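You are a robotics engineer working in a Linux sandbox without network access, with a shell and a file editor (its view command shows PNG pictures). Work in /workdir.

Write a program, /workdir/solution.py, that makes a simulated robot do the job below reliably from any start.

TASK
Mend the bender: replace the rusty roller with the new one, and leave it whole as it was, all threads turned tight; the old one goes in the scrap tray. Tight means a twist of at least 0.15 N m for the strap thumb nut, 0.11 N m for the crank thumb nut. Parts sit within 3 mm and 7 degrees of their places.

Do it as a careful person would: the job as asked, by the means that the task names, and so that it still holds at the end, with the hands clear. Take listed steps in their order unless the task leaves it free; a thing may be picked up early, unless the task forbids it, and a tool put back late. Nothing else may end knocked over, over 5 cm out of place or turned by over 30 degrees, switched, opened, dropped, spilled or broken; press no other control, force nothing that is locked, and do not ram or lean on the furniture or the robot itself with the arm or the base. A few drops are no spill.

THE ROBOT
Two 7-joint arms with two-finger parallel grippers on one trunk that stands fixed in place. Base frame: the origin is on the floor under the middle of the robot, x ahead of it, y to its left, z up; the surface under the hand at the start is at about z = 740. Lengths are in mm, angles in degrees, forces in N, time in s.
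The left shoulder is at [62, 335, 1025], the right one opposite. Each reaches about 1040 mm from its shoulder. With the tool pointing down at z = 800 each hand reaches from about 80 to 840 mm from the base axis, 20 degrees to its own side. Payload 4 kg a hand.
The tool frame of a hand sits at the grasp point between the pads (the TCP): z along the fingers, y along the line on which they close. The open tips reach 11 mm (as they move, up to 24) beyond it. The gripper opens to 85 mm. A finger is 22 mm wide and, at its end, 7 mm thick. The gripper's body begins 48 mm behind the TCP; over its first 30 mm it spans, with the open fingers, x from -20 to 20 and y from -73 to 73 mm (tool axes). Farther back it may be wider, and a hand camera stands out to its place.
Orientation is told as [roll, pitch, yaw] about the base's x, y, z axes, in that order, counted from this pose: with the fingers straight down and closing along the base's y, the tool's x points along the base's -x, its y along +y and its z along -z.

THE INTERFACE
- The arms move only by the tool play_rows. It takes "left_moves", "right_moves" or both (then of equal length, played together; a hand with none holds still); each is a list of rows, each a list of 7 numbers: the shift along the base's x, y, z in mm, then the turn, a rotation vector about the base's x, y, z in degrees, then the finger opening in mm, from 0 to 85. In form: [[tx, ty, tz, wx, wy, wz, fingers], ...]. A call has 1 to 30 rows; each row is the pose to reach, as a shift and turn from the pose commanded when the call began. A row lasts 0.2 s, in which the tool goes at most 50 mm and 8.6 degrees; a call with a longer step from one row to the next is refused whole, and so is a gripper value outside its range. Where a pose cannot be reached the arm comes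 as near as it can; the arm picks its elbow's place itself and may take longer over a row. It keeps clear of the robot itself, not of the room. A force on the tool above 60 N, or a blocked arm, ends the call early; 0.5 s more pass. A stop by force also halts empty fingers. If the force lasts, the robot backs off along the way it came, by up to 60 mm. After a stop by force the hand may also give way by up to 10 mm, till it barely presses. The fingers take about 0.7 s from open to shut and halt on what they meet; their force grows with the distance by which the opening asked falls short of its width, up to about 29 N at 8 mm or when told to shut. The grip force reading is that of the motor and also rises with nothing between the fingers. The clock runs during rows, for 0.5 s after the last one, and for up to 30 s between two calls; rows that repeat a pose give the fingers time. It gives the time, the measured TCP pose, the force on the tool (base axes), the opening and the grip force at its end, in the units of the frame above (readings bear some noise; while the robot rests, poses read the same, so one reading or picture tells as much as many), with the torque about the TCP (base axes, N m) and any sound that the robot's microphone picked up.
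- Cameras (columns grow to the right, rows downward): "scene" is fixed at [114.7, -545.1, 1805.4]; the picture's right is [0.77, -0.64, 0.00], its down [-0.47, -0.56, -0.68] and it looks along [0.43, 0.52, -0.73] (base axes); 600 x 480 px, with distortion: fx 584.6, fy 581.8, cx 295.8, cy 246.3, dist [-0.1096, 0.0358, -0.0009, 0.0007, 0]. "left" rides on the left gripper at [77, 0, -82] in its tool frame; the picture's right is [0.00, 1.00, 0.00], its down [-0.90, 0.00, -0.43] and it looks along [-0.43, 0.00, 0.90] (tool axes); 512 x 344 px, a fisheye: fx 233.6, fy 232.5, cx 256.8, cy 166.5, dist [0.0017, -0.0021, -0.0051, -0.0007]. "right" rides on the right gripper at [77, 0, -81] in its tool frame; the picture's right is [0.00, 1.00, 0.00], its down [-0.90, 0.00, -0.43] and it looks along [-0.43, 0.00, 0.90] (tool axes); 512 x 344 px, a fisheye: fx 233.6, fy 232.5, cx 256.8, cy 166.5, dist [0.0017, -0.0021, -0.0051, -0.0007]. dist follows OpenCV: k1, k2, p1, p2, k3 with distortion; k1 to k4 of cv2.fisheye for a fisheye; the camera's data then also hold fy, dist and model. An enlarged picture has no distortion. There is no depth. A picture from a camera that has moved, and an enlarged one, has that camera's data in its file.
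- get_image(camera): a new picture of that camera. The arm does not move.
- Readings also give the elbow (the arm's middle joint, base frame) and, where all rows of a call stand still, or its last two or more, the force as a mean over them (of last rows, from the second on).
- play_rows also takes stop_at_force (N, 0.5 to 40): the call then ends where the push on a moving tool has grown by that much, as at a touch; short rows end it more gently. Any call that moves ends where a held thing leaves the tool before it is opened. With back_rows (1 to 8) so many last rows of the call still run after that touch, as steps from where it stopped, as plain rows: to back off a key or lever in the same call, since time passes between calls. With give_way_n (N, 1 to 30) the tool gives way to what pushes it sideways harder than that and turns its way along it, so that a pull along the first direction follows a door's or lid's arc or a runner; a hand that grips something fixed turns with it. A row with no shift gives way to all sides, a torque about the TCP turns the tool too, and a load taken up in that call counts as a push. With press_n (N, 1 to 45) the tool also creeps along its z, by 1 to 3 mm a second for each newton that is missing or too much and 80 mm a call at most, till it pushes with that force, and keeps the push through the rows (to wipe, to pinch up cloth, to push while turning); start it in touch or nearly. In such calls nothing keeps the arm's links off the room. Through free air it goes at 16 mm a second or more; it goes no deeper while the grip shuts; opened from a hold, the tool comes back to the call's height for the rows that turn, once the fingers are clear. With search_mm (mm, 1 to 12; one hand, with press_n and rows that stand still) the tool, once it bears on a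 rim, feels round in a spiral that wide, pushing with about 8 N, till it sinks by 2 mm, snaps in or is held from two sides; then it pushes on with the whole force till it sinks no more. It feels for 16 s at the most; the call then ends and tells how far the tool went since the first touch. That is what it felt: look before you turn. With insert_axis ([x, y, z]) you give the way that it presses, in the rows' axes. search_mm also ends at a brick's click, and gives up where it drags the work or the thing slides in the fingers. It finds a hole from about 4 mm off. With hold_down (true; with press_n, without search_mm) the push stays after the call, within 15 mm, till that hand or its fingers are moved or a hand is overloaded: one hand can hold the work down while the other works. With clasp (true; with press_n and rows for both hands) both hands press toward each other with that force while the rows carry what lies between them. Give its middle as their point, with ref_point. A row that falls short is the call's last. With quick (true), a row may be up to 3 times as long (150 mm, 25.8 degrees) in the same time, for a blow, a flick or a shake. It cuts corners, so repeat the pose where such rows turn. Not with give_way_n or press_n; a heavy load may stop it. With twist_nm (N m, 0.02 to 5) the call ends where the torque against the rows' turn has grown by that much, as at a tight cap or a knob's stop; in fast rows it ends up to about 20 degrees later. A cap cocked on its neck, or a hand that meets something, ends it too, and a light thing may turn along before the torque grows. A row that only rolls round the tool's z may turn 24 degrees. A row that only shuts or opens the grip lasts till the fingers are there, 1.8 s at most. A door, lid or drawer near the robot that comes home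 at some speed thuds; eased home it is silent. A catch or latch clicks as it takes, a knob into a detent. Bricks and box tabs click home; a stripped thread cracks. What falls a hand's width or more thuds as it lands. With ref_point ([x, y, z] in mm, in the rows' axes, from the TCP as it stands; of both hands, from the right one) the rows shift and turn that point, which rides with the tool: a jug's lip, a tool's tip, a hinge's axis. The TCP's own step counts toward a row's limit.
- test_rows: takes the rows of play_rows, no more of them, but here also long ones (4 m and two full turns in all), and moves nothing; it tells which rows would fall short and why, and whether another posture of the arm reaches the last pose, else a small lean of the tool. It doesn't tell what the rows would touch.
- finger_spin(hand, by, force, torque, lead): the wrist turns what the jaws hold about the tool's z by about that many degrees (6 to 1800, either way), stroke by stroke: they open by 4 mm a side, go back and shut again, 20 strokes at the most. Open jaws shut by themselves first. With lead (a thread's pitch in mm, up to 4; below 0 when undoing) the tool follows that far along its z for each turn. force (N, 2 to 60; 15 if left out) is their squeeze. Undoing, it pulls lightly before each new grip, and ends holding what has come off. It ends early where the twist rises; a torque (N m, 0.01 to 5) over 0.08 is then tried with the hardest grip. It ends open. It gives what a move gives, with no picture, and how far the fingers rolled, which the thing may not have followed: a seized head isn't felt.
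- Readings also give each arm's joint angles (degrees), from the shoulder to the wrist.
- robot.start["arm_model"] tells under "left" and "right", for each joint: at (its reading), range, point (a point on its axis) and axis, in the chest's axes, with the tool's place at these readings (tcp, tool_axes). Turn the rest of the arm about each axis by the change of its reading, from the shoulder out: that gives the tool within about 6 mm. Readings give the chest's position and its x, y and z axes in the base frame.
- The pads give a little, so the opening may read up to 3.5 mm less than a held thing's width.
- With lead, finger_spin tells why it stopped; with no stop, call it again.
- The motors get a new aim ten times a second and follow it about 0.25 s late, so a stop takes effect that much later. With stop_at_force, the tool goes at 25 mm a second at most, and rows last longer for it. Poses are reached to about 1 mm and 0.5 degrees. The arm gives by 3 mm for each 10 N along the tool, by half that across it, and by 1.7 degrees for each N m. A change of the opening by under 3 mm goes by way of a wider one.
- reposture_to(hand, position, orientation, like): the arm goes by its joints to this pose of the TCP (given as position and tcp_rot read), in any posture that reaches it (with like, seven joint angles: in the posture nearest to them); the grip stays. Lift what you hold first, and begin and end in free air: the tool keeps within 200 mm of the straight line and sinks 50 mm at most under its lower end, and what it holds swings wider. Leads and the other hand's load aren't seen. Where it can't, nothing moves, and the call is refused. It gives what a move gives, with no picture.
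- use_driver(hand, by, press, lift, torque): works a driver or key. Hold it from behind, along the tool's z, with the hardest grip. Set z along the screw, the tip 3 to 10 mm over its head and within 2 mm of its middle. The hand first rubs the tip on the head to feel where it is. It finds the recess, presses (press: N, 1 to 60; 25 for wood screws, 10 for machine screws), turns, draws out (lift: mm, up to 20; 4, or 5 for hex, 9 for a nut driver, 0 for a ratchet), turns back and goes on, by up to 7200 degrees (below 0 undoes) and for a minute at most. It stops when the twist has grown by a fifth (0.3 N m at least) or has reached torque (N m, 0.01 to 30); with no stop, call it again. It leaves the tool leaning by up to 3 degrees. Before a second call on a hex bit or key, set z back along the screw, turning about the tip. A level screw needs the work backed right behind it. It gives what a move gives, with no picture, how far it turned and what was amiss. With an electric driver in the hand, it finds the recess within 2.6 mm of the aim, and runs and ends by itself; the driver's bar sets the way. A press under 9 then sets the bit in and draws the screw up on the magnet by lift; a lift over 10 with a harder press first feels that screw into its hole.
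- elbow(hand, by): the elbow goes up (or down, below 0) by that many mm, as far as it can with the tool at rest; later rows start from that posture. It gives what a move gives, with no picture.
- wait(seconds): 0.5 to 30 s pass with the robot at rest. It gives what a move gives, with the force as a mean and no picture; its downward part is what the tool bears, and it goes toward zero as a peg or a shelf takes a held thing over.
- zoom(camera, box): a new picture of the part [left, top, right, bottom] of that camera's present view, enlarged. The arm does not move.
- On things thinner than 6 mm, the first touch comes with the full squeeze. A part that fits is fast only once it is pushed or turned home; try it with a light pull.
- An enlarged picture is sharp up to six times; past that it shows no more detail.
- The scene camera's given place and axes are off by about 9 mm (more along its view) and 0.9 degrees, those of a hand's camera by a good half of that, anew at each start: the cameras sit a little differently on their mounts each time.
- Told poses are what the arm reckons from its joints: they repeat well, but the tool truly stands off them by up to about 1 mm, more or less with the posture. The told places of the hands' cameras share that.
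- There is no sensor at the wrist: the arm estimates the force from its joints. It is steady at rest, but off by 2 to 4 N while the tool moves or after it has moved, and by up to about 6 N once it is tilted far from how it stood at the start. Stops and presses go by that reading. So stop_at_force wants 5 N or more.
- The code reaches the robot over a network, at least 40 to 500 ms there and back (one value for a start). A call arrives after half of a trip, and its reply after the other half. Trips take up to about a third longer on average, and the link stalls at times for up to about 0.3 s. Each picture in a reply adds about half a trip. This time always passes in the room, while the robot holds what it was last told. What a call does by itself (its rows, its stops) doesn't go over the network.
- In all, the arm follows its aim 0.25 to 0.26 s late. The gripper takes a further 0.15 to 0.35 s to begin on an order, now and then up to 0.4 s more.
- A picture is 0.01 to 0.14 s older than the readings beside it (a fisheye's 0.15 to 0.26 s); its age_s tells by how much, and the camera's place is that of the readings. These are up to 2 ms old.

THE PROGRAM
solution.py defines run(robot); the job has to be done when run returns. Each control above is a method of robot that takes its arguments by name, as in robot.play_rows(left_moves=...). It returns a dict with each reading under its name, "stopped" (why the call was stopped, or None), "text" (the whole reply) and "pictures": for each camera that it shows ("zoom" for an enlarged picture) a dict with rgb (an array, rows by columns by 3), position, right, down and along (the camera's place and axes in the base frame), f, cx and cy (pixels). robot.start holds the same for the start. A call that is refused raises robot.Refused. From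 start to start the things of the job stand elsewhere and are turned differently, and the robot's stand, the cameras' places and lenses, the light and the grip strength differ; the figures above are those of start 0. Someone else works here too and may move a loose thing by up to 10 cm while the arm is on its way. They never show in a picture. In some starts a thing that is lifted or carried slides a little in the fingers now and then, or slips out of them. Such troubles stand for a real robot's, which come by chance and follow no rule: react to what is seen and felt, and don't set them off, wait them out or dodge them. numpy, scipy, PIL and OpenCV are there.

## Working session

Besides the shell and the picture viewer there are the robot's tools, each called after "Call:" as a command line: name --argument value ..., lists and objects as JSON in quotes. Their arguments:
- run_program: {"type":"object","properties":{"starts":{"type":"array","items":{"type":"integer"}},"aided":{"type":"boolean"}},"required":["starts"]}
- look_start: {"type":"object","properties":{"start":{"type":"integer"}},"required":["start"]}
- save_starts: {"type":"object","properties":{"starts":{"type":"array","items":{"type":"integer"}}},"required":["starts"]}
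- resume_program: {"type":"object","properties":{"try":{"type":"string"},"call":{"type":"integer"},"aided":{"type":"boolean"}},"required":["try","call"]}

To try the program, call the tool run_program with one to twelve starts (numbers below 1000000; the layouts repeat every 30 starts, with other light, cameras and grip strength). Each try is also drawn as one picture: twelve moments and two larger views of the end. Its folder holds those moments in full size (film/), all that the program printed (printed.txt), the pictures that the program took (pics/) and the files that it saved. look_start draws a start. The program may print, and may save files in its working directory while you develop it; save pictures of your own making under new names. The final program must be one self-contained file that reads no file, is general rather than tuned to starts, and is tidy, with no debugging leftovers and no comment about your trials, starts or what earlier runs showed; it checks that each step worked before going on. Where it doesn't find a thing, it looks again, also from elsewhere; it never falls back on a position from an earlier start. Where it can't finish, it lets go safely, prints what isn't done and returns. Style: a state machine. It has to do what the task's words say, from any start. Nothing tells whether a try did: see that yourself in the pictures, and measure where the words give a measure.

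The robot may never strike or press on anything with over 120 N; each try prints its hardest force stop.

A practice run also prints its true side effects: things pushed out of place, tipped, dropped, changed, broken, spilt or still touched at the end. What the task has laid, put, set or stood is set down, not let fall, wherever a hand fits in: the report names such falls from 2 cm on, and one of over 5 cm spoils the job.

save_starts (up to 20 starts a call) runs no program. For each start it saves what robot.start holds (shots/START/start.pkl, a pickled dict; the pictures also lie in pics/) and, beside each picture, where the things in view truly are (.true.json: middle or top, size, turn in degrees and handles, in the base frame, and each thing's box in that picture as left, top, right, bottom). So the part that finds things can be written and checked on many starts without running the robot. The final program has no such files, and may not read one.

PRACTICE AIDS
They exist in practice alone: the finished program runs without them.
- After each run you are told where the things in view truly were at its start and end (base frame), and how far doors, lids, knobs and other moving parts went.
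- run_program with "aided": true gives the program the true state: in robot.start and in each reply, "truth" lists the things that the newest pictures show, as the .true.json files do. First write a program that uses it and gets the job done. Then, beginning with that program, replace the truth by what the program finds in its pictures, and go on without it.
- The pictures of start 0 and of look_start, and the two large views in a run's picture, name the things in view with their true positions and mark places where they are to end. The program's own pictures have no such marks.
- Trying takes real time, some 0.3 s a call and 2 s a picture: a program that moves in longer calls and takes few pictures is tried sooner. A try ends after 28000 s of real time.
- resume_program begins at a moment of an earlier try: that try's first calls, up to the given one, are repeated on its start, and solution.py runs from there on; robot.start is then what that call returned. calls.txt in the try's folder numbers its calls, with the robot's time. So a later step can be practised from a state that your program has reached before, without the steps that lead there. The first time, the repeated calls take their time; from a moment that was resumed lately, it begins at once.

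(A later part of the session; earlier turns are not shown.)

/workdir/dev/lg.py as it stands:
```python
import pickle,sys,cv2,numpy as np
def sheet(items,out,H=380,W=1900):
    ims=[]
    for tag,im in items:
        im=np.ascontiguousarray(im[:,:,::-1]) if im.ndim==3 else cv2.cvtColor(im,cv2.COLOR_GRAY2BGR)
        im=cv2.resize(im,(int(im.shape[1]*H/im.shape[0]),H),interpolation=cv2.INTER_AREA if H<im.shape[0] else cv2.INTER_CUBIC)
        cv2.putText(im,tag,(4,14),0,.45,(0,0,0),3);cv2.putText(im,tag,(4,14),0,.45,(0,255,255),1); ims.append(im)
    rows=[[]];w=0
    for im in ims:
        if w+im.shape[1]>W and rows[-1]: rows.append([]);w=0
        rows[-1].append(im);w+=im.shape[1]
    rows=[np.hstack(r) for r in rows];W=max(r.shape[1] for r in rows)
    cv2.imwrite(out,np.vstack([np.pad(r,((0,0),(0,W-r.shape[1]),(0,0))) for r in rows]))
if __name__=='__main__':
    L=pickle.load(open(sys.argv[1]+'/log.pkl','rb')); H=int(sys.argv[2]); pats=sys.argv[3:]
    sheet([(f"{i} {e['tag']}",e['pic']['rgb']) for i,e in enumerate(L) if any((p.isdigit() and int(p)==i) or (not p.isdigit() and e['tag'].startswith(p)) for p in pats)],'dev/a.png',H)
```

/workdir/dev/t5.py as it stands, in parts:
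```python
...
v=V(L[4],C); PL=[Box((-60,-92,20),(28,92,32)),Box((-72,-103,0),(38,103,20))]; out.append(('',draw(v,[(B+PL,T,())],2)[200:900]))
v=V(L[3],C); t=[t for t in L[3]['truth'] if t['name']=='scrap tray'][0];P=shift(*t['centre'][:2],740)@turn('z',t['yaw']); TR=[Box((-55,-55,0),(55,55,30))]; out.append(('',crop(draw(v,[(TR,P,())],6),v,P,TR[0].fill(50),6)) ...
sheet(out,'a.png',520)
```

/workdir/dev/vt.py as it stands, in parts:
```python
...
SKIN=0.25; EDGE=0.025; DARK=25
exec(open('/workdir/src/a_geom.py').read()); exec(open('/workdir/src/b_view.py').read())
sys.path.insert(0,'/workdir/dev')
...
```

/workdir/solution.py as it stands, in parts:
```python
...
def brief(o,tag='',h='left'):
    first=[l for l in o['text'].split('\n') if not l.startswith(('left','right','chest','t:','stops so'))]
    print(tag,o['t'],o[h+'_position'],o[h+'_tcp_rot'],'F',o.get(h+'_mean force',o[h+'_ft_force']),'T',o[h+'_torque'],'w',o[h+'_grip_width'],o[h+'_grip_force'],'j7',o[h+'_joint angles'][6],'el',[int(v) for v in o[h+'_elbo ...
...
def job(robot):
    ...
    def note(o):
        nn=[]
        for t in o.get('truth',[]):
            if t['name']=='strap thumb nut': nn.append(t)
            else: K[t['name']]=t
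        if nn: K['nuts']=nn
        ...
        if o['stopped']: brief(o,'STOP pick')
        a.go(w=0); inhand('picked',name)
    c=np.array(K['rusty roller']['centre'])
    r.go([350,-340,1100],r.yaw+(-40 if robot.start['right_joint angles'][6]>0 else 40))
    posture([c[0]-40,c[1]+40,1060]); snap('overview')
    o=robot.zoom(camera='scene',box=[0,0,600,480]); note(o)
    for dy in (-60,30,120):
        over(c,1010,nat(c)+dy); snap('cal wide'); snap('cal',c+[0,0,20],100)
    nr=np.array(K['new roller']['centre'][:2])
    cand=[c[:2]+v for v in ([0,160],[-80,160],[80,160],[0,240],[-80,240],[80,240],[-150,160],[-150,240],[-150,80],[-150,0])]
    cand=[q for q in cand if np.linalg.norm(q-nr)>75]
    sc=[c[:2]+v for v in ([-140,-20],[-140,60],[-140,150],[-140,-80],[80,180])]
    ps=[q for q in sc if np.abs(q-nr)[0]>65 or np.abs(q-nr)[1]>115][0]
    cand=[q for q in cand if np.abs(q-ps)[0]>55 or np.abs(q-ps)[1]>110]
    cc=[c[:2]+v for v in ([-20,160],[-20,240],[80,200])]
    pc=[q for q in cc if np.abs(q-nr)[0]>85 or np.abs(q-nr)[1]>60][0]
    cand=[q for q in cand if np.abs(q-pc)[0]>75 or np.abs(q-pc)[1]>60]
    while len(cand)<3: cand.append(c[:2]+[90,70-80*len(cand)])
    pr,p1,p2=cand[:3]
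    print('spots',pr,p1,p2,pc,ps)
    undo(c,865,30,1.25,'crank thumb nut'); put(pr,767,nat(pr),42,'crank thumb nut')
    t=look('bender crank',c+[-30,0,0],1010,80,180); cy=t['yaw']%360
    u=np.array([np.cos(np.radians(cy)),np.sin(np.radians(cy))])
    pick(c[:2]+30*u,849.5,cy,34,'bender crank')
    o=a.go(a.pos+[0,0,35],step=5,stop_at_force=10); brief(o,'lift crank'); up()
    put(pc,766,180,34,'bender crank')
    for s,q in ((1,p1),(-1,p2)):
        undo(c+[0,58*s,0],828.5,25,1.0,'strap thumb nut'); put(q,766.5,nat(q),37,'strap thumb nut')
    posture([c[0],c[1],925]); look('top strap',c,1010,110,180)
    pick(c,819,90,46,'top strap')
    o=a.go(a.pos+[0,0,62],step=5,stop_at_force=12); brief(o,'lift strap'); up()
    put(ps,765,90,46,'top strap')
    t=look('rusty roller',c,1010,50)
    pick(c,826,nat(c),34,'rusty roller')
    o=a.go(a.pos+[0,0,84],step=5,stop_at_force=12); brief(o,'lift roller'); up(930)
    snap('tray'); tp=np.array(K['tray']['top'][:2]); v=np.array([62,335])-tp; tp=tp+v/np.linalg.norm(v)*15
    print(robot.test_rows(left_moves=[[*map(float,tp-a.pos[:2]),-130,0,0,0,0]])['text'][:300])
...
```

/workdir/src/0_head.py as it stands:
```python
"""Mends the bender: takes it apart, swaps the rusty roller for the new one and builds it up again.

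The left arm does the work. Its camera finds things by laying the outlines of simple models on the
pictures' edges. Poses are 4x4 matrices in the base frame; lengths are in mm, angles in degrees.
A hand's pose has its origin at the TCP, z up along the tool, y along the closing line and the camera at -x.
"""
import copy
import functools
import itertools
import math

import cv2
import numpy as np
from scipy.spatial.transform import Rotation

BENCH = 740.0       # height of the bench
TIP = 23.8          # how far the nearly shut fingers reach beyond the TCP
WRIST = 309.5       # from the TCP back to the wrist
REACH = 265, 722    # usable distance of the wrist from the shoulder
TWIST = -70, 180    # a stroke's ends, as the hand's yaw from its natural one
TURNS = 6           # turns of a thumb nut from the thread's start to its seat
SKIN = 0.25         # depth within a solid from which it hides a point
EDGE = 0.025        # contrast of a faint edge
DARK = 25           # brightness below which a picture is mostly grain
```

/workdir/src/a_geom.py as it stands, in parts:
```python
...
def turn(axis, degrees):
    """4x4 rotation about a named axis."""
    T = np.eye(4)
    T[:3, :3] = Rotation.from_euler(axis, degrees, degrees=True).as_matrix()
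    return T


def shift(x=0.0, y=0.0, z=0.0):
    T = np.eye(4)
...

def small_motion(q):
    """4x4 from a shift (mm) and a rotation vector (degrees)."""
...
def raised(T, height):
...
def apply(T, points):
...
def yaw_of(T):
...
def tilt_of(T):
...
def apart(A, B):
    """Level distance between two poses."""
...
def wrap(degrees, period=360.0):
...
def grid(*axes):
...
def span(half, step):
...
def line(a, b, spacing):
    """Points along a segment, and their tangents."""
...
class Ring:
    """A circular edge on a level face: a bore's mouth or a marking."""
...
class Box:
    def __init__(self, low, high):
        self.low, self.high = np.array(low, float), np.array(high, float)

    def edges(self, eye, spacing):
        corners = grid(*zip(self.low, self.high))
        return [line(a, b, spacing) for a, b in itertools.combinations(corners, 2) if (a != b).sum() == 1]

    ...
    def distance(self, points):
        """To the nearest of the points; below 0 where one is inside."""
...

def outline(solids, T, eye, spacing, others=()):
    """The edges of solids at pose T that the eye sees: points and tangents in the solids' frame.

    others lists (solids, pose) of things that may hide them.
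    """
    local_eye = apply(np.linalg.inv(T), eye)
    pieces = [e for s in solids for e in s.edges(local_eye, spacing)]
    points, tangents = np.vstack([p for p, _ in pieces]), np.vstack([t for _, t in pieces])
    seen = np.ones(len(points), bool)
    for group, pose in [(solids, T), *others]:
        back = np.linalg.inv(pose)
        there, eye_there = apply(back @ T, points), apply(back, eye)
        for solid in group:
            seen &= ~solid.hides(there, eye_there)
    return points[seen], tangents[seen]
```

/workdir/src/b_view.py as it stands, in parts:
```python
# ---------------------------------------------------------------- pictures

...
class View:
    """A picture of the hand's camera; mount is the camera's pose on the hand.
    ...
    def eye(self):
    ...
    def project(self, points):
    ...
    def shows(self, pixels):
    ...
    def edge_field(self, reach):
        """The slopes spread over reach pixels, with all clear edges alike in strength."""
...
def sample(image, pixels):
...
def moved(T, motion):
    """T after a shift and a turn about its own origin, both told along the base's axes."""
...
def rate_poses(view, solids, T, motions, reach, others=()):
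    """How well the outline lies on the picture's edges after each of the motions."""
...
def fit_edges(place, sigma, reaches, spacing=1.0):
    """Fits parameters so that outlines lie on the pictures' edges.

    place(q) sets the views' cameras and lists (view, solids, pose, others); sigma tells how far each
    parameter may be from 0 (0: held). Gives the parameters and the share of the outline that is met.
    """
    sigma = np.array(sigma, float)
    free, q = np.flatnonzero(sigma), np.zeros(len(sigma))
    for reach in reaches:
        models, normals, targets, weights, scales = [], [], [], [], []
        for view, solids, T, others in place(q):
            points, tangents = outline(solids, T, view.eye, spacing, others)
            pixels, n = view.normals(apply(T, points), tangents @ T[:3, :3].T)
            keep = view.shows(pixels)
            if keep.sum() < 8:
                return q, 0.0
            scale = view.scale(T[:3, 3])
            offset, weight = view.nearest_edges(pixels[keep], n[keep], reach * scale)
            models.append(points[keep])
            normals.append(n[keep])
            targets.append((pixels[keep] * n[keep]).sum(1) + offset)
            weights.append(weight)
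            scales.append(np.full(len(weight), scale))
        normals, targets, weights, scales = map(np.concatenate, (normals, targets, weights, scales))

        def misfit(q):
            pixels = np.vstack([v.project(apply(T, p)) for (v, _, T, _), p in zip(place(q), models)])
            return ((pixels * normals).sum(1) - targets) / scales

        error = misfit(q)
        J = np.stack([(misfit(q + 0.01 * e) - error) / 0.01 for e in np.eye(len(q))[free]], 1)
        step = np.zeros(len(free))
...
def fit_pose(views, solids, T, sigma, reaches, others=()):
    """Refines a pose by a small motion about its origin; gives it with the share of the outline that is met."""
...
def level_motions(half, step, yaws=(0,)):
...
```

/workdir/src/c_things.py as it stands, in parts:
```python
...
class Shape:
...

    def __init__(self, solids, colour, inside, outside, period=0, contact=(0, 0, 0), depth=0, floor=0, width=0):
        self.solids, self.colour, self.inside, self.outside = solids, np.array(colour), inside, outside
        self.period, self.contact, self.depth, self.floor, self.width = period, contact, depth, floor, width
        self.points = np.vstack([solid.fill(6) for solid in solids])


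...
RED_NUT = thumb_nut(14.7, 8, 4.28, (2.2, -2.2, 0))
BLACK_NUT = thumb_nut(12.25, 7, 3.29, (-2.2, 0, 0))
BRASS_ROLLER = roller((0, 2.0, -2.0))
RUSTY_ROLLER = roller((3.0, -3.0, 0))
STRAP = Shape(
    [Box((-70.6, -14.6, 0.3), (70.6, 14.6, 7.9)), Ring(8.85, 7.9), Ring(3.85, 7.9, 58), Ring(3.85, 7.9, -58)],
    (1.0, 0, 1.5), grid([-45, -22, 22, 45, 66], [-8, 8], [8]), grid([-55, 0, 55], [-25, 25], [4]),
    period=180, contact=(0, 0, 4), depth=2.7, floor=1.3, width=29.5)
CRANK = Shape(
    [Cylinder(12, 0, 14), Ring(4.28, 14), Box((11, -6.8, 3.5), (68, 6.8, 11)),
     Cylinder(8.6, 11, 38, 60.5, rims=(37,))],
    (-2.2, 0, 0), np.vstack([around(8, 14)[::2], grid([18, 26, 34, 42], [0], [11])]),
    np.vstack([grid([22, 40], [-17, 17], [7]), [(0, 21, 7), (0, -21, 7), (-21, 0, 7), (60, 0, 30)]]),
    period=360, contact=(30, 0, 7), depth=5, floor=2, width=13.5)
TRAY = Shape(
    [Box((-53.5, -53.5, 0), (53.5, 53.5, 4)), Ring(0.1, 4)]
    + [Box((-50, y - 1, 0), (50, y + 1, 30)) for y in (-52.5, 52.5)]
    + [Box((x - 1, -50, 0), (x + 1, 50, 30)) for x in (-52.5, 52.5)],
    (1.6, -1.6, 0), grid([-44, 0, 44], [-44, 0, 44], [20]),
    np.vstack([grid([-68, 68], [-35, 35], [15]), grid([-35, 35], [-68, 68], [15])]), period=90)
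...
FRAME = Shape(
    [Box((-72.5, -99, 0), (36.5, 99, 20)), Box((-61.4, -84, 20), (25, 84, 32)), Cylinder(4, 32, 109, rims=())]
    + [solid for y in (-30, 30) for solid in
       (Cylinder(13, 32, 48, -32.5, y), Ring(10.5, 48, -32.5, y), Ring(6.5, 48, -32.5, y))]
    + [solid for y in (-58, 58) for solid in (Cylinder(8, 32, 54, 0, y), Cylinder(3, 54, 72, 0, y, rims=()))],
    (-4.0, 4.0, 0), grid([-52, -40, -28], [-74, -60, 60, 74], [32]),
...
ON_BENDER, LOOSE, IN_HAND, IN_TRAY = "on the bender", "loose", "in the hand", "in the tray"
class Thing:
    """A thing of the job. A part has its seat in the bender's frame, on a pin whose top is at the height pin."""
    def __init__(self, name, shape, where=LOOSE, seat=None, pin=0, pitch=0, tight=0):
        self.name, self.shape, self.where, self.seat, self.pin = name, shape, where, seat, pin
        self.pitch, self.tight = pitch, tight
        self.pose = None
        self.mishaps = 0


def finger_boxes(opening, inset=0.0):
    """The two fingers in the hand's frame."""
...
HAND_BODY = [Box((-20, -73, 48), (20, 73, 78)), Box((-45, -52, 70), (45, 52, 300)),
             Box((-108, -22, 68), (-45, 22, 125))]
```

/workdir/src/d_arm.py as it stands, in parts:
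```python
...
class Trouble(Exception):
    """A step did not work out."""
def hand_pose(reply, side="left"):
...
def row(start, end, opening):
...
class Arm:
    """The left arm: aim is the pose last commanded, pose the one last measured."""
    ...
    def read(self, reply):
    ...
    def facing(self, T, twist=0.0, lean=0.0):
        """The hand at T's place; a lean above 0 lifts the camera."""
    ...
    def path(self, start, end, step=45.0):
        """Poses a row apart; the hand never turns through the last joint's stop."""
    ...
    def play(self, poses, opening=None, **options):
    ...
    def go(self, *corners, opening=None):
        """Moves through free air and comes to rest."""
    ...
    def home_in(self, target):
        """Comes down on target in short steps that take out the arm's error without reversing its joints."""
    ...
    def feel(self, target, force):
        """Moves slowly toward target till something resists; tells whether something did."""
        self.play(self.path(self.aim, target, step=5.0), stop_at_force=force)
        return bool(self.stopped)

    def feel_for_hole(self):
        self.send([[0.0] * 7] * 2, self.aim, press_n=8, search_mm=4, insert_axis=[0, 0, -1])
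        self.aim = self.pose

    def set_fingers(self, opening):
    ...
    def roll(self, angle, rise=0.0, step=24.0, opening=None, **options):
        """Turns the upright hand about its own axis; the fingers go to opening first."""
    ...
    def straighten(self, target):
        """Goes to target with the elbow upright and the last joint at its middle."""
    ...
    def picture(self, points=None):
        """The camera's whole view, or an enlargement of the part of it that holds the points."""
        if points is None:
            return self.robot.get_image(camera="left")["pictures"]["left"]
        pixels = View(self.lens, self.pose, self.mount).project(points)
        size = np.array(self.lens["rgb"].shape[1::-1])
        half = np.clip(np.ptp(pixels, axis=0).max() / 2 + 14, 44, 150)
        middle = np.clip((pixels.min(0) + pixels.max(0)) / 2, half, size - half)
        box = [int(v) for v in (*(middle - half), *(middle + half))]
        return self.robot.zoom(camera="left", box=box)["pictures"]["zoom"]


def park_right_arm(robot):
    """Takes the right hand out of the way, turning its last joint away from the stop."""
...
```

```bash
cd /workdir && python3 - <<'E'
s=open('src/b_view.py').read()
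s=s.replace('''            if keep.sum() < 8:
                return q, 0.0
''','''            if keep.sum() < 8:
                continue
''').replace('''            models.append(points[keep])
''','''            models[index] = points[keep]
''').replace("models, normals, targets, weights, scales = [], [], [], [], []","models, normals, targets, weights, scales = {}, [], [], [], []").replace("for view, solids, T, others in place(q):","for index, (view, solids, T, others) in enumerate(place(q)):").replace('''        normals, targets, weights, scales = map(''','''        if not models:
            return q, 0.0
        normals, targets, weights, scales = map(''').replace('''            pixels = np.vstack([v.project(apply(T, p)) for (v, _, T, _), p in zip(place(q), models)])
''','''            pixels = np.vstack([view.project(apply(T, models[index]))
                                for index, (view, _, T, _) in enumerate(place(q)) if index in models])
''')
s+='''

def colour_mark(view, shape, poses):
    """How well the shape's colour stands out from its surroundings at each of the poses, from 0 to 1."""
    shade = view.tone @ shape.colour.astype(np.float32)
    found, seen = [], np.ones(len(poses), bool)
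    for points in (shape.inside, shape.outside):
        pixels = view.project(points @ poses[:, :3, :3].transpose(0, 2, 1) + poses[:, None, :3, 3])
        found.append(sample(shade, pixels))
        seen &= view.shows(pixels).mean(1) > 0.8
    inside, outside = found
    contrast = np.maximum(inside.mean(1) - 0.5 * inside.std(1) - np.quantile(outside, 0.65, axis=1), 0)
    return np.tanh(1.5 * contrast) * seen


def likely_poses(view, shape, spots, others=(), count=10):
    """Where a shape may rest on one of the spots: (mark, pose), the best first."""
    found = []
    for rest in shape.rests:
        period = shape.period or 360 * (abs(rest[2, 2]) < 0.9)
        yaws = np.arange(0, period or 1, 10)
        poses = np.repeat([turn("z", yaw) @ rest for yaw in yaws], len(spots), 0)
        poses[:, :3, 3] += np.tile(spots, (len(yaws), 1))
        marks = np.concatenate([colour_mark(view, shape, batch)
                                for batch in np.array_split(poses, 1 + len(poses) // 20000)])
        for _ in range(count):
            guess, colour = poses[marks.argmax()], marks.max()
            if colour < 0.25:
                break
            marks[(np.linalg.norm(poses[:, :3, 3] - guess[:3, 3], axis=1) < 20)
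                  & ((poses[:, :3, :3] * guess[:3, :3]).sum((1, 2)) > 2.7)] = 0
            motions = level_motions(12, 2, span(15, 3) if period else [0])
            edges = rate_poses(view, shape.solids, guess, motions, 3.0, others)
            found.append((colour * edges.max(), moved(guess, motions[edges.argmax()])))
    return sorted(found, key=lambda entry: -entry[0])


'''
open('src/b_view.py','w').write(s)
s=open('src/c_things.py').read()
s=s.replace('''    def __init__(self, solids, colour, inside, outside, period=0, contact=(0, 0, 0), depth=0, floor=0, width=0):
''','''    def __init__(self, solids, colour, inside, outside, period=0, rests=(np.eye(4),),
                 contact=(0, 0, 0), depth=0, floor=0, width=0):
''').replace('''        self.period, self.contact, self.depth, self.floor, self.width = period, contact, depth, floor, width
''','''        self.period, self.rests = period, rests
        self.contact, self.depth, self.floor, self.width = np.array(contact), depth, floor, width
''').replace("period=360, contact=(30, 0, 7)","period=360, rests=[shift(z=0.6) @ turn(\"y\", 3)], contact=(30, 0, 7)").replace("[Box((-53.5, -53.5, 0), (53.5, 53.5, 4)), Ring(0.1, 4)]","[Box((-51.5, -51.5, 0), (51.5, 51.5, 4))]")
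s=s.replace("        self.pose = None\n        self.mishaps = 0\n","        self.pose = None\n        self.checked = False\n        self.mishaps = 0\n")
open('src/c_things.py','w').write(s)
E
cat > src/e_scene.py <<'E'
# ---------------------------------------------------------------- the bench

FINE = 2, 1.5, 1, 0.7, 0.5, 0.5     # shrinking reaches of a fit
GOOD_FIT = 0.6                      # share of an outline that has to lie on edges
FRONT, BACK, WALL = 210, 100, 385   # from the spindle to the bench's front edge, the things behind, the left wall
LOOKOUTS = (-40, 30), (-20, 200), (-20, -170), (-130, 150), (-130, -120)


class Scene:
    """What is known of the things on the bench, the looking that finds it out, and the ways among them."""

    def __init__(self, arm):
        self.arm = arm
        self.bender, self.tray = Thing("bender", FRAME, ON_BENDER), Thing("scrap tray", TRAY)
        self.old = Thing("rusty roller", RUSTY_ROLLER, ON_BENDER, shift(z=32), 110)
        self.new = Thing("new roller", BRASS_ROLLER, LOOSE, shift(z=32), 110)
        self.crank = Thing("crank", CRANK, ON_BENDER, shift(z=84) @ turn("z", 180), 110)
        self.upper = [
            Thing("top strap", STRAP, ON_BENDER, shift(z=54) @ turn("z", 90), 110),
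            Thing("right strap thumb nut", BLACK_NUT, ON_BENDER, shift(0, -58, 62), 72, pitch=1.0, tight=0.15),
            Thing("left strap thumb nut", BLACK_NUT, ON_BENDER, shift(0, 58, 62), 72, pitch=1.0, tight=0.15),
            self.crank,
            Thing("crank thumb nut", RED_NUT, ON_BENDER, shift(z=98), 110, pitch=1.25, tight=0.11)]
        self.things = [self.bender, self.tray, self.old, self.new, *self.upper]
        self.held, self.grip = None, np.eye(4)
        self.overview = None

    def seat(self, part):
        return self.bender.pose @ part.seat

    def set_bender(self, pose):
        self.bender.pose = pose
        for part in (self.old, *self.upper):
            part.pose = self.seat(part)

    def standing(self, but=None):
        return [t for t in self.things if t.pose is not None and t is not but and t is not self.held]

    def others(self, but=None):
        return [(t.shape.solids, t.pose) for t in self.standing(but)]

    def cloud(self, but=None):
        return np.vstack([apply(t.pose, t.shape.points) for t in self.standing(but)])

    # ---- ways

    def effort(self, hand, opening, cloud):
        """How awkward a pose of the hand is; infinite where it is out of reach or touches something."""
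        arm, (x, y) = self.arm, self.bender.pose[:2, 3]
        wrist, twist = apply(hand, (0, 0, WRIST)) - arm.shoulder, arm.twist(hand)
        elbow = arm.shoulder[1] + 0.35 * wrist[1] - 1.7 * twist
        if not (REACH[0] < np.linalg.norm(wrist) < REACH[1] and -90 < twist < 215 and elbow < y + WALL - 70):
            return math.inf
        body, local = apply(hand, corners(HAND_BODY)), apply(np.linalg.inv(hand), cloud)
        behind = max(x + BACK, hand[0, 3] + 30) + 0.65 * (body[:, 2] - BENCH) - body[:, 0]
        gap = min(behind.min(), (y + WALL - body[:, 1]).min(), (body[:, 2] - BENCH).min(),
                  *(box.distance(local) for box in finger_boxes(opening) + HAND_BODY))
        if gap < 1.0:
            return math.inf
        return max(twist, -2.5 * twist) / 150 + tilt_of(hand) / 8 + 25 / gap

    def easiest(self, hands, opening, but=None):
        """The least awkward of the hand's poses, with its effort."""
        cloud = self.cloud(but)
        return min(((self.effort(hand, opening, cloud), hand) for hand in hands), key=lambda entry: entry[0])

    def travel(self, target, opening=None):
        """Goes to target, as high on the way as the hand and its load need to clear all things."""
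        arm, cloud = self.arm, self.cloud()
        arm.aim = arm.pose
        boxes = finger_boxes(arm.width if self.held else max(arm.width, opening or 0)) + HAND_BODY
        if self.held:
            load = apply(self.grip, self.held.shape.points)
            boxes.append(Box(load.min(0), load.max(0)))
        for height in np.arange(BENCH, BENCH + 330, 6):
            ends = [raised(T, max(0, height - T[2, 3])) for T in (arm.pose, target)]
            way = [ends[0], *arm.path(*ends, step=15)]
            if (all(apply(T, corners(boxes))[:, 2].min() > BENCH + 58 for T in way)
                    and all(box.distance(apply(np.linalg.inv(T), cloud)) > 10 for T in way for box in boxes)):
                break
        if opening is not None and not np.allclose(ends[0], arm.pose):
            arm.go(ends[0])
        arm.go(*ends, target, opening=opening)

    def holds(self, part):
        """For each lean of the hand, the easiest way to grip a part where it lies: (effort, hand)."""
        shape, T = part.shape, part.pose
        contact = apply(T, shape.contact)
        yaws = np.arange(0, 360, 15) if not shape.period else yaw_of(T) + np.arange(0, 360, shape.period)
        for lean in (0, 10, 20, 30, -15):
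            room = shape.contact[2] - shape.floor - 11 * abs(math.sin(math.radians(lean)))
            depth = min(shape.depth, room / math.cos(math.radians(lean)))
            yield self.easiest([shift(*contact) @ turn("z", yaw) @ turn("y", lean) @ shift(z=TIP - depth)
                                for yaw in yaws], shape.width + 16, but=part)

    def hands_for(self, shape, pose, grip, twists=range(-60, 181, 30)):
        """The poses of the hand that bring a shape, held in grip, to pose or to one that looks the same."""
        hand = pose @ np.linalg.inv(grip)
        if shape.period:
            angles = np.arange(0, 360, shape.period)
        else:
            angles = np.array(twists) - self.arm.twist(hand)
        return [moved(pose, [0, 0, 0, 0, 0, angle]) @ np.linalg.inv(grip) for angle in angles]

    def seating(self, part, grip):
        """The hand's pose that puts a part on its seat, or a nut on the start of its thread: (effort, hand)."""
        seat = raised(self.seat(part), TURNS * part.pitch)
        if part is self.crank:
            seat = seat @ turn("z", CRANK_DRAG)
        if tilt_of(grip) > (9 if part.pitch else 36):
            return math.inf, None
        if part.pitch:
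            return 0.0, self.hands_for(part.shape, seat, grip, [TWIST[1]])[0]
        return self.easiest(self.hands_for(part.shape, seat, grip), part.shape.width + 12, but=part)

    def scrapping(self, grip):
        """The hand's pose that sets the rusty roller down in the tray: (effort, hand)."""
        toward = self.arm.shoulder[:2] - self.tray.pose[:2, 3]
        options = []
        for nearer in (0, 15):
            spot = shift(*(self.tray.pose[:2, 3] + nearer * toward / np.linalg.norm(toward)), BENCH + 4)
            effort, hand = self.easiest(self.hands_for(self.old.shape, spot, grip), 30, but=self.old)
            options.append((effort + nearer / 20, hand))
        return min(options, key=lambda entry: entry[0])

    def parking(self):
        """The hand's pose that sets its load down on a bare spot near the bender: (effort, hand)."""
        shape, (x, y) = self.held.shape, self.bender.pose[:2, 3]
        things, options = cKDTree(self.cloud()[:, :2]), []
        clutter = np.linalg.norm(self.overview.edge_field(4.0), axis=2)
        yaws = {0: [0], 180: [0, 90], 360: [180, 210, 240]}[shape.period]
        for dx, dy, yaw in grid(range(-160, 61, 15), range(-140, 271, 15), yaws):
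            pose = shift(x + dx, y + dy, BENCH) @ turn("z", yaw) @ shape.rests[0]
            points = apply(pose, shape.points)
            room = things.query(points[:, :2])[0].min()
            border = min(points[:, 0].min() - x + FRONT, x + BACK - points[:, 0].max(),
                         y + WALL - 60 - points[:, 1].max())
            if room > 28 and border > 30:
                busy = sample(clutter, self.overview.project(apply(pose, shape.outside))).mean()
                options.append((math.hypot(dx, dy) / 70 + 70 / room + 70 / border + 5 * busy, pose))
        choices = [(math.inf, None)]
        for cost, pose in sorted(options, key=lambda entry: entry[0])[:40]:
            effort, hand = self.easiest(self.hands_for(shape, pose, self.grip, (0, 45, 90, 180)), shape.width + 16)
            choices.append((cost + effort, hand))
        return min(choices, key=lambda entry: entry[0])

    # ---- looking

    def view(self, thing=None, pose=None, margin=10):
        """A picture from where the hand is: all of it, or an enlargement of a thing at pose."""
        arm = self.arm
        in_hand = [(finger_boxes(arm.width, 1.0), arm.pose)]
        if self.held:
            in_hand.append((self.held.shape.solids, arm.pose @ self.grip))
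        if thing is None:
            return View(arm.picture(), arm.pose, arm.mount, in_hand)
        points = apply(pose, thing.shape.points)
        return View(arm.picture(np.vstack([points + margin * way for way in (*np.eye(3), *-np.eye(3))])),
                    arm.pose, arm.mount, in_hand)

    def look_from(self, x, y):
        """Takes the overview from high above a place."""
        arm, place = self.arm, shift(x, y, BENCH + 325)
        while np.linalg.norm(apply(arm.facing(place, lean=12), (0, 0, WRIST)) - arm.shoulder) > REACH[1]:
            place = shift(x=-10) @ place
        if arm.pose[2, 3] < BENCH + 230:
            arm.go(raised(arm.aim, BENCH + 230 - arm.pose[2, 3]))
        arm.straighten(arm.facing(place, lean=12))
        arm.go(opening=85)
        self.overview = self.view()

    def refine(self, thing, guess, view, half, rise=0):
        """A thing's pose within half of guess and up to rise above it, with the share of its outline that is met."""
        shape, others = thing.shape, self.others(thing)
        turns = bool(shape.period) or abs(guess[2, 2]) < 0.9
        motions = grid(span(half, 1.5), span(half, 1.5), np.arange(rise + 1), [0], [0], span(12 * turns, 2.5))
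        marks = rate_poses(view, shape.solids, guess, motions, 2.0, others)
        level = 4 if half else 0.2
        return fit_pose([view], shape.solids, moved(guess, motions[marks.argmax()]),
                        [level, level, 4 * bool(rise), 0, 0, 4 * turns], FINE, others)

    def look_closely(self, thing, guess):
        """Looks at guess from above; where the thing is there, notes its pose and tells so."""
        middle = shift(*apply(guess, thing.shape.points).mean(0))
        effort, hand = self.easiest([self.arm.facing(middle, twist, lean) @ shift(37, 0, 138)
                                     for twist in (0, 45, 90) for lean in (0, 12, 25, 38)], 85)
        if effort == math.inf:
            return False
        self.travel(hand)
        pose, met = self.refine(thing, guess, self.view(thing, guess, 14), 15)
        if met > GOOD_FIT:
            thing.pose = pose
        return met > GOOD_FIT

    def seems_there(self, thing):
        """Whether the overview shows a thing about where it was."""
        if thing.pose is None:
            return False
        motions = level_motions(6, 2)
        edges = rate_poses(self.overview, thing.shape.solids, thing.pose, motions, 3.0, self.others(thing))
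        pose = moved(thing.pose, motions[edges.argmax()])
        return edges.max() * colour_mark(self.overview, thing.shape, pose[None])[0] > 0.2

    def search(self, thing):
        """Finds a thing anew: where it was, else among what the lookouts show. Tells whether it did."""
        if thing.pose is not None and self.look_closely(thing, thing.pose):
            return True
        thing.pose, (x, y) = None, self.bender.pose[:2, 3]
        spots = grid(x + np.arange(-FRONT, 300, 5), y + np.arange(-440, WALL, 5), [BENCH])
        known = [apply(t.pose, t.shape.points)[:, :2] for t in self.standing(thing)]
        spots = spots[cKDTree(np.vstack(known)).query(spots[:, :2])[0] > 6]
        for dx, dy in LOOKOUTS:
            self.look_from(x + dx, y + dy)
            for mark, guess in likely_poses(self.overview, thing.shape, spots, self.others(thing))[:3]:
                if mark > 0.15 and self.look_closely(thing, guess):
                    return True
        return False

    def measure_grip(self):
        """Looks how the load now lies in the fingers; tells whether it could be made out."""
        arm, shape = self.arm, self.held.shape
        points = apply(arm.pose @ self.grip, shape.points)
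        picture = arm.picture(np.vstack([points + (0, 0, 5), points - (0, 0, 5)]))
        view = View(picture, np.eye(4), arm.mount, [(finger_boxes(arm.width, 1.0), np.eye(4))])
        ray = apply(self.grip, shape.contact) - view.eye
        ray = ray * (1, 0, 1) / np.linalg.norm(ray)
        slides = grid(span(9, 0.6), span(10, 2))
        fits = []
        for depth in (0, -2.5, 2.5, -5, 5, 8):
            motions = np.c_[depth * ray + slides[:, :1] * np.cross(ray, (0, 1, 0)), slides[:, 1:] * (0, 1, 0)]
            marks = rate_poses(view, shape.solids, self.grip, motions, 1.0) - 0.012 * np.abs(slides[:, 1])
            grip, met = fit_pose([view], shape.solids, moved(self.grip, motions[marks.argmax()]),
                                 [3, 0.5, 3, 0.5, 4 if shape.period else 1, 0.5], FINE[1:])
            fits.append((met - 0.005 * np.linalg.norm(row(self.grip, grip, 0)), grip))
        met, grip = max(fits, key=lambda entry: entry[0])
        if met > GOOD_FIT:
            self.grip = grip
        return met > GOOD_FIT


def between_pads(shape, grip):
    """A part's pose in the hand once the pads have pushed it to their middle and square to them."""
    x, _, z = apply(grip, shape.contact)
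    pitch = math.degrees(math.atan2(grip[0, 2], grip[2, 2]))
    flip = 180 * (shape.period > 0 and grip[1, 1] < 0)
    return shift(x, 0, z) @ turn("y", pitch) @ turn("z", flip) @ shift(*-shape.contact)


E
cat > src/f_job.py <<'E'
# ---------------------------------------------------------------- the job

STROKE = TWIST[1] - TWIST[0]
PATIENCE = 7        # mishaps with one thing after which the job is given up


class Job:
    """The state machine: each state is a method that gives the next one, or None at the end."""

    def __init__(self, robot):
        self.robot, self.arm = robot, Arm(robot)
        self.scene = Scene(self.arm)
        self.part = self.scene.bender

    def begin(self):
        park_right_arm(self.robot)
        return self.find_bender

    def find_bender(self):
        scene = self.scene
        spots = grid(np.arange(300, 800, 8), np.arange(-150, 450, 8), [BENCH])
        for x, y in ((500, 180), (600, 100), (420, 250), (480, -50))[scene.bender.mishaps % 4:]:
            scene.look_from(x, y)
            for mark, pose in likely_poses(scene.overview, FRAME, spots)[:1]:
                if mark > 0.12:
                    scene.set_bender(pose)
                    return self.calibrate
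        raise Trouble("the bender is not to be seen")

    def calibrate(self):
        """Sees the bender from four sides, which gives both its place and the camera's place on the hand."""
        scene, arm, views = self.scene, self.arm, []
        for twist, aside, height in ((-40, 60, 200), (-40, 0, 170), (140, 0, 170), (140, 60, 200)):
            scene.travel(arm.facing(raised(scene.bender.pose, height), twist) @ shift(aside))
            views.append(scene.view(scene.bender, scene.bender.pose, 0))
        marks = [scene.bender] + [part for part in scene.upper if part is not scene.crank]
        motions, rows, shifts = level_motions(21, 1.5), [0.15 * np.eye(3, 5)], [np.zeros(3)]
        for view in views:
            rating = sum(rate_poses(view, t.shape.solids, t.pose, motions, 2.0, scene.others(t)) for t in marks)
            ray = raised(scene.bender.pose, 70)[:3, 3] - view.eye
            across = np.eye(3) - np.outer(ray, ray) / (ray @ ray)
            rows.append(across @ np.c_[-view.pose[:3, :3], np.eye(3, 2)])
            shifts.append(across @ motions[rating.argmax(), :3])
        rough = np.linalg.lstsq(np.vstack(rows), np.concatenate(shifts), rcond=None)[0]
        mount, bender = arm.mount @ shift(*rough[:3]), shift(*rough[3:]) @ scene.bender.pose

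        def place(q):
            scene.set_bender(bender @ shift(*q[6:8]) @ turn("z", q[8]))
            for view in views:
                view.pose = view.hand @ mount @ small_motion(q)
            return [(view, t.shape.solids, t.pose, scene.others(t) + view.in_hand) for view in views for t in marks]

        q, met = fit_edges(place, [8, 8, 8, 1, 1, 1, 10, 10, 5], (4, 3) + FINE)
        place(q)
        if met < GOOD_FIT - 0.1:
            raise Trouble("the bender could not be made out")
        arm.mount = mount @ small_motion(q)
        pose, met = scene.refine(scene.crank, scene.crank.pose, views[-1], 0)
        if met > GOOD_FIT:
            scene.crank.seat = shift(z=scene.crank.seat[2, 3]) @ turn("z", yaw_of(pose) - yaw_of(scene.bender.pose))
        self.calibrated = True
        return self.plan

    calibrated = False

    def plan(self):
        """Chooses the part to work on: down to the rusty roller, then up from the new one."""
        scene = self.scene
        if scene.old.where == ON_BENDER:
            self.part = next(p for p in (*scene.upper[::-1], scene.old) if p.where == ON_BENDER)
        else:
            self.part = next((p for p in (scene.old, scene.new, *scene.upper) if not p.checked), None)
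        return self.survey if self.part else self.inspect

    def survey(self):
        """Makes sure where the loose things are."""
        scene, part = self.scene, self.part
        scene.look_from(*(scene.bender.pose[:2, 3] + LOOKOUTS[0]))
        for thing in [t for t in scene.things if t.where == LOOSE and not scene.seems_there(t)]:
            if not scene.search(thing):
                self.part = thing
                raise Trouble(f"the {thing.name} is not to be seen")
        if part.where == ON_BENDER and part.pitch:
            return self.unscrew if scene.old.where == ON_BENDER else self.tighten
        if part.where == ON_BENDER and scene.old.where != ON_BENDER:
            return self.check_seat
        return self.take

    def destination(self, grip):
        """The state that brings the part, held in grip, to its end, and how awkward that is."""
        scene = self.scene
        if self.part is scene.old:
            return self.scrap, scene.scrapping(grip)[0]
        if scene.old.where == ON_BENDER:
            return self.park, 0.0
        return self.put_on, scene.seating(self.part, grip)[0]

    def take(self):
        scene, arm, part = self.scene, self.arm, self.part
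        shape = part.shape
        if not scene.look_closely(part, part.pose):
            raise Trouble(f"the {part.name} is not where it was")
        options = []
        for effort, hand in scene.holds(part):
            if effort < math.inf:
                onward = self.destination(between_pads(shape, np.linalg.inv(hand) @ part.pose))[1]
                options.append((effort + min(onward, 40), hand))
        if not options:
            raise Trouble(f"the hand cannot get at the {part.name}")
        hand = min(options, key=lambda entry: entry[0])[1]
        scene.travel(raised(hand, 36), shape.width + 16)
        pose, met = scene.refine(part, part.pose, scene.view(part, part.pose), 6)
        if met < GOOD_FIT - 0.1 or apart(pose, part.pose) > 3:
            raise Trouble(f"the {part.name} is not where it was")
        self.close_on(hand)
        self.take_up()
        return self.lift

    def close_on(self, hand):
        arm, part = self.arm, self.part
        arm.home_in(raised(hand, 18))
        if arm.feel(hand, 8) and arm.pose[2, 3] > hand[2, 3] + 2.5:
            raise Trouble(f"the fingers met something above the {part.name}")
        arm.set_fingers(0)
        if abs(arm.width - part.shape.width) > 4.5:
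            raise Trouble(f"the fingers missed the {part.name}")

    def take_up(self):
        scene, part = self.scene, self.part
        scene.held, scene.grip = part, between_pads(part.shape, np.linalg.inv(self.arm.pose) @ part.pose)

    def check_load(self):
        if self.arm.width < self.part.shape.width - 5:
            raise Trouble(f"the {self.part.name} slipped out of the fingers")

    def lift(self):
        """Draws the part off its pin, or up from the bench."""
        scene, arm, part = self.scene, self.arm, self.part
        on_pin = apart(part.pose, scene.seat(part)) < 5
        top = raised(arm.aim, BENCH + part.pin + 8 - part.pose[2, 3] if on_pin else 15)
        for _ in range(4):
            stuck = arm.feel(shift(*arm.aim[:2, 3], top[2, 3]) @ shift(*-top[:3, 3]) @ top, 14)
            self.check_load()
            if not stuck:
                part.where = IN_HAND
                state, effort = self.destination(scene.grip) if part is not scene.old else (self.scrap, 0)
                return state if effort < math.inf else self.park
        self.let_go()
        raise Trouble(f"the {part.name} is stuck")

    def let_go(self, where=None):
        scene, arm = self.scene, self.arm
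        part, scene.held = scene.held, None
        part.pose, part.where = arm.pose @ scene.grip, where or part.where
        arm.set_fingers(arm.width + 14)

    def set_down(self, hand, where):
        """Lowers the load till it rests, and lets go."""
        arm, scene = self.arm, self.scene
        self.check_load()
        arm.go(raised(hand, 14))
        for force in (5, 8):
            touched = arm.feel(raised(hand, -7), force)
            self.check_load()
            if touched and arm.pose[2, 3] < hand[2, 3] + 9:
                part, pose = scene.held, hand @ scene.grip
                self.let_go(where)
                part.pose = pose
                arm.go(raised(arm.aim, 40))
                return
        raise Trouble(f"the {self.part.name} did not come to rest")

    def park(self):
        scene = self.scene
        effort, hand = scene.parking()
        if effort == math.inf:
            raise Trouble(f"there is no room to put the {self.part.name} down")
        scene.travel(raised(hand, 30))
        self.set_down(hand, LOOSE)
        return self.plan

    def scrap(self):
        """Sets the rusty roller down in the tray."""
        scene, tray = self.scene, self.scene.tray
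        if not scene.look_closely(tray, tray.pose):
            return self.park
        effort, hand = scene.scrapping(scene.grip)
        if effort == math.inf:
            return self.park
        scene.travel(raised(hand, 55))
        pose, met = scene.refine(tray, tray.pose, scene.view(tray, tray.pose), 9)
        if met < GOOD_FIT - 0.15 or apart(pose, tray.pose) > 6:
            raise Trouble("the scrap tray is not where it was")
        self.set_down(hand, IN_TRAY)
        return self.check_scrap

    def check_scrap(self):
        scene, old = self.scene, self.scene.old
        old.checked = (scene.look_closely(old, old.pose) and scene.look_closely(scene.tray, scene.tray.pose)
                       and np.abs(apply(np.linalg.inv(scene.tray.pose), old.pose[:3, 3])[:2]).max() < 45)
        if not old.checked:
            old.where = LOOSE
            raise Trouble("the rusty roller is not in the tray")
        return self.plan

    def put_on(self):
        """Brings the part over its pin and down on its seat, or a nut to the start of its thread."""
        scene, arm, part = self.scene, self.arm, self.part
        entry = part.pin - part.seat[2, 3] - TURNS * part.pitch
        scene.travel(raised(scene.seating(part, scene.grip)[1], entry + 22))
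        self.check_load()
        if not scene.measure_grip():
            raise Trouble(f"the {part.name} lies oddly in the fingers")
        effort, hand = scene.seating(part, scene.grip)
        if effort == math.inf:
            raise Trouble(f"the {part.name} has turned in the fingers")
        arm.go(raised(hand, entry + 18))
        arm.home_in(raised(hand, entry + 5))
        if not self.push_home(hand):
            arm.feel_for_hole()
            self.check_load()
            if part.pitch:
                hand = shift(*(arm.pose[:2, 3] - hand[:2, 3])) @ hand
                arm.go(raised(arm.aim, 18))
                arm.home_in(raised(hand, entry + 5))
            if not self.push_home(hand):
                raise Trouble(f"the {part.name} does not go on")
        if part.pitch:
            return self.start_thread
        self.let_go(ON_BENDER)
        return self.check_seat

    def push_home(self, hand):
        """Lowers the load straight down, a little harder where it catches; tells whether it came to hand's height."""
        arm = self.arm
        for force in (6, 10):
            arm.feel(raised(arm.aim, hand[2, 3] - 5 - arm.aim[2, 3]), force)
            self.check_load()
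            if arm.pose[2, 3] < hand[2, 3] + 1.8:
                return True
        return False

    def comes_up(self, rise):
        """Pulls lightly at what the fingers hold; where that is fast, the hand goes back."""
        arm = self.arm
        aim, height = arm.aim, arm.pose[2, 3]
        arm.play([raised(aim, rise)])
        if arm.pose[2, 3] > height + 2.3:
            return True
        arm.play([aim])
        return False

    def start_thread(self):
        """Gives the nut its first stroke, about its own axis, and tries whether the thread has taken."""
        scene, arm, nut = self.scene, self.arm, self.part
        start, lead = arm.aim @ scene.grip, nut.pitch * 240 / 360
        arm.play([moved(start, [0, 0, -(lead + 1) * k, 0, 0, -240 * k]) @ np.linalg.inv(scene.grip)
                  for k in np.linspace(0, 1, 31)[1:]])
        self.check_load()
        if self.comes_up(6):
            raise Trouble(f"the {nut.name} did not take the thread")
        self.let_go(ON_BENDER)
        nut.pose = raised(scene.seat(nut), TURNS * nut.pitch - lead)
        return self.tighten

    def nut_hand(self, twist):
        shape = self.part.shape
        return self.arm.facing(raised(self.part.pose, shape.contact[2] + TIP - shape.depth), twist)

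    def reach_nut(self, twist):
        hand = self.nut_hand(twist)
        self.scene.travel(raised(hand, 36), self.part.shape.width + 13)
        self.close_on(hand)

    def wind(self, turns):
        """Follows the nut's height for so many turns (above 0 undoes); gives by how much it changed."""
        nut, seat = self.part, self.scene.seat(self.part)
        before = nut.pose[2, 3] - seat[2, 3]
        after = np.clip(before + turns * nut.pitch, 0, (TURNS + 0.3) * nut.pitch)
        nut.pose = raised(seat, after)
        return after - before

    def turns_left(self):
        return (self.part.pose[2, 3] - self.scene.seat(self.part)[2, 3]) / self.part.pitch

    def unscrew(self):
        arm, nut = self.arm, self.part
        self.reach_nut(TWIST[0])
        for _ in range(14):
            arm.roll(STROKE, self.wind(STROKE / 360), opening=0)
            if self.turns_left() > TURNS - 1 and self.comes_up(3.5):
                nut.pose = raised(nut.pose, 3)
                self.take_up()
                return self.lift
            arm.roll(-STROKE, opening=nut.shape.width + 10)
        raise Trouble(f"the {nut.name} does not come off")

    def tighten(self):
        """Turns the nut down stroke by stroke till it stands against a twist well above the one asked for."""
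        arm, nut = self.arm, self.part
        wide = nut.shape.width + 10
        self.reach_nut(TWIST[1])
        for _ in range(14):
            if self.turns_left() < 0.01 or arm.stopped:
                arm.roll(-40, step=8, opening=0)
                held = arm.torque
                arm.set_fingers(wide)
                self.twist_felt = abs(held - arm.torque)
                if self.twist_felt > nut.tight + 0.08:
                    nut.pose = self.scene.seat(nut)
                    return self.check_seat
            angle = arm.twist(arm.aim) - TWIST[0]
            arm.roll(-angle, self.wind(-angle / 360), opening=0, twist_nm=0.35)
            halted = arm.stopped
            if halted:
                arm.set_fingers(wide)
                arm.go(self.nut_hand(arm.twist(arm.pose)))
            arm.roll(TWIST[1] - arm.twist(arm.aim), opening=wide)
            arm.stopped = halted
        raise Trouble(f"the {nut.name} does not come tight")

    def check_seat(self):
        """Looks whether the part is down on its seat."""
        scene, arm, part = self.scene, self.arm, self.part
        seat = scene.seat(part)
        scene.travel(arm.facing(raised(seat, 105), 60 * (part.mishaps % 3)) @ shift(10), 85)
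        pose, met = scene.refine(part, seat, scene.view(part, seat), 0, rise=16)
        if met < GOOD_FIT - 0.1:
            part.where, part.pose = LOOSE, seat
            raise Trouble(f"the {part.name} is not on the bender")
        if pose[2, 3] > seat[2, 3] + 2.5:
            part.where, part.pose = ON_BENDER if part.pitch else LOOSE, pose
            raise Trouble(f"the {part.name} is not down on its seat")
        part.pose, part.checked = seat, True
        return self.plan

    def inspect(self):
        scene = self.scene
        scene.look_closely(scene.crank, scene.seat(scene.crank))
        scene.look_from(*(scene.bender.pose[:2, 3] + LOOKOUTS[0]))
        print("The bender is mended.")
        return None

    def recover(self, trouble):
        """Gets the hand clear after a mishap and chooses how to go on."""
        scene, arm = self.scene, self.arm
        print(f"Mishap: {trouble}.")
        self.part = self.part or scene.bender
        self.part.mishaps += 1
        return self.give_up if self.part.mishaps > PATIENCE + 2 else self.get_clear

    def get_clear(self):
        scene, arm = self.scene, self.arm
        arm.aim = arm.pose
        if not scene.held:
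            arm.set_fingers(min(85, arm.width + 14))
        arm.feel(raised(arm.aim, np.clip(BENCH + 190 - arm.pose[2, 3], 0, 110)), 20)
        if scene.held and arm.width < scene.held.shape.width - 5:
            scene.held.where, scene.held.pose, scene.held = LOOSE, None, None
        if scene.held:
            return self.park
        if self.part.mishaps >= PATIENCE:
            return self.give_up
        return self.plan if self.calibrated else self.find_bender

    def give_up(self):
        scene = self.scene
        undone = [p.name for p in (scene.old, scene.new, *scene.upper) if not p.checked]
        print("Not done: " + ", ".join(undone) + ".")
        return None


def run(robot):
    job = Job(robot)
    state = job.begin
    while state:
        try:
            state = state()
        except (Trouble, robot.Refused) as trouble:
            state = job.recover(trouble)
E
python3 - <<'E'
s=open('/workdir/src/0_head.py').read()
s=s.replace("import copy\n","").replace("from scipy.spatial.transform","from scipy.spatial import cKDTree\nfrom scipy.spatial.transform").replace("SKIN =","CRANK_DRAG = 3      # how far the tightening nut turns the crank along\nSKIN =")
open('/workdir/src/0_head.py','w').write(s)
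s=open('/workdir/src/a_geom.py').read()
s=s.replace('''def outline(solids''','''def corners(boxes):
    return np.vstack([box.corners for box in boxes])


def outline(solids''').replace('''        self.low, self.high = np.array(low, float), np.array(high, float)

    def edges(self, eye, spacing):
        corners = grid(*zip(self.low, self.high))
        return [line(a, b, spacing) for a, b in itertools.combinations(corners, 2) if (a != b).sum() == 1]''','''        self.low, self.high = np.array(low, float), np.array(high, float)
        self.corners = grid(*zip(self.low, self.high))

    def edges(self, eye, spacing):
        return [line(a, b, spacing) for a, b in itertools.combinations(self.corners, 2) if (a != b).sum() == 1]''')
open('/workdir/src/a_geom.py','w').write(s)
E
cat > dev/build.sh <<'E'
#!/bin/bash
cd /workdir
cat src/0_head.py src/a_geom.py src/b_view.py src/c_things.py src/d_arm.py src/e_scene.py src/f_job.py > dev/sol.py
if [ "$1" = final ]; then cp dev/sol.py solution.py; else cat dev/sol.py dev/hooks.py $2 > solution.py; fi
python3 -c "import ast;ast.parse(open('solution.py').read())" && wc -l solution.py
E
chmod +x dev/build.sh
cat > dev/hooks.py <<'E'


# ======== dev hooks
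import pickle, time, traceback
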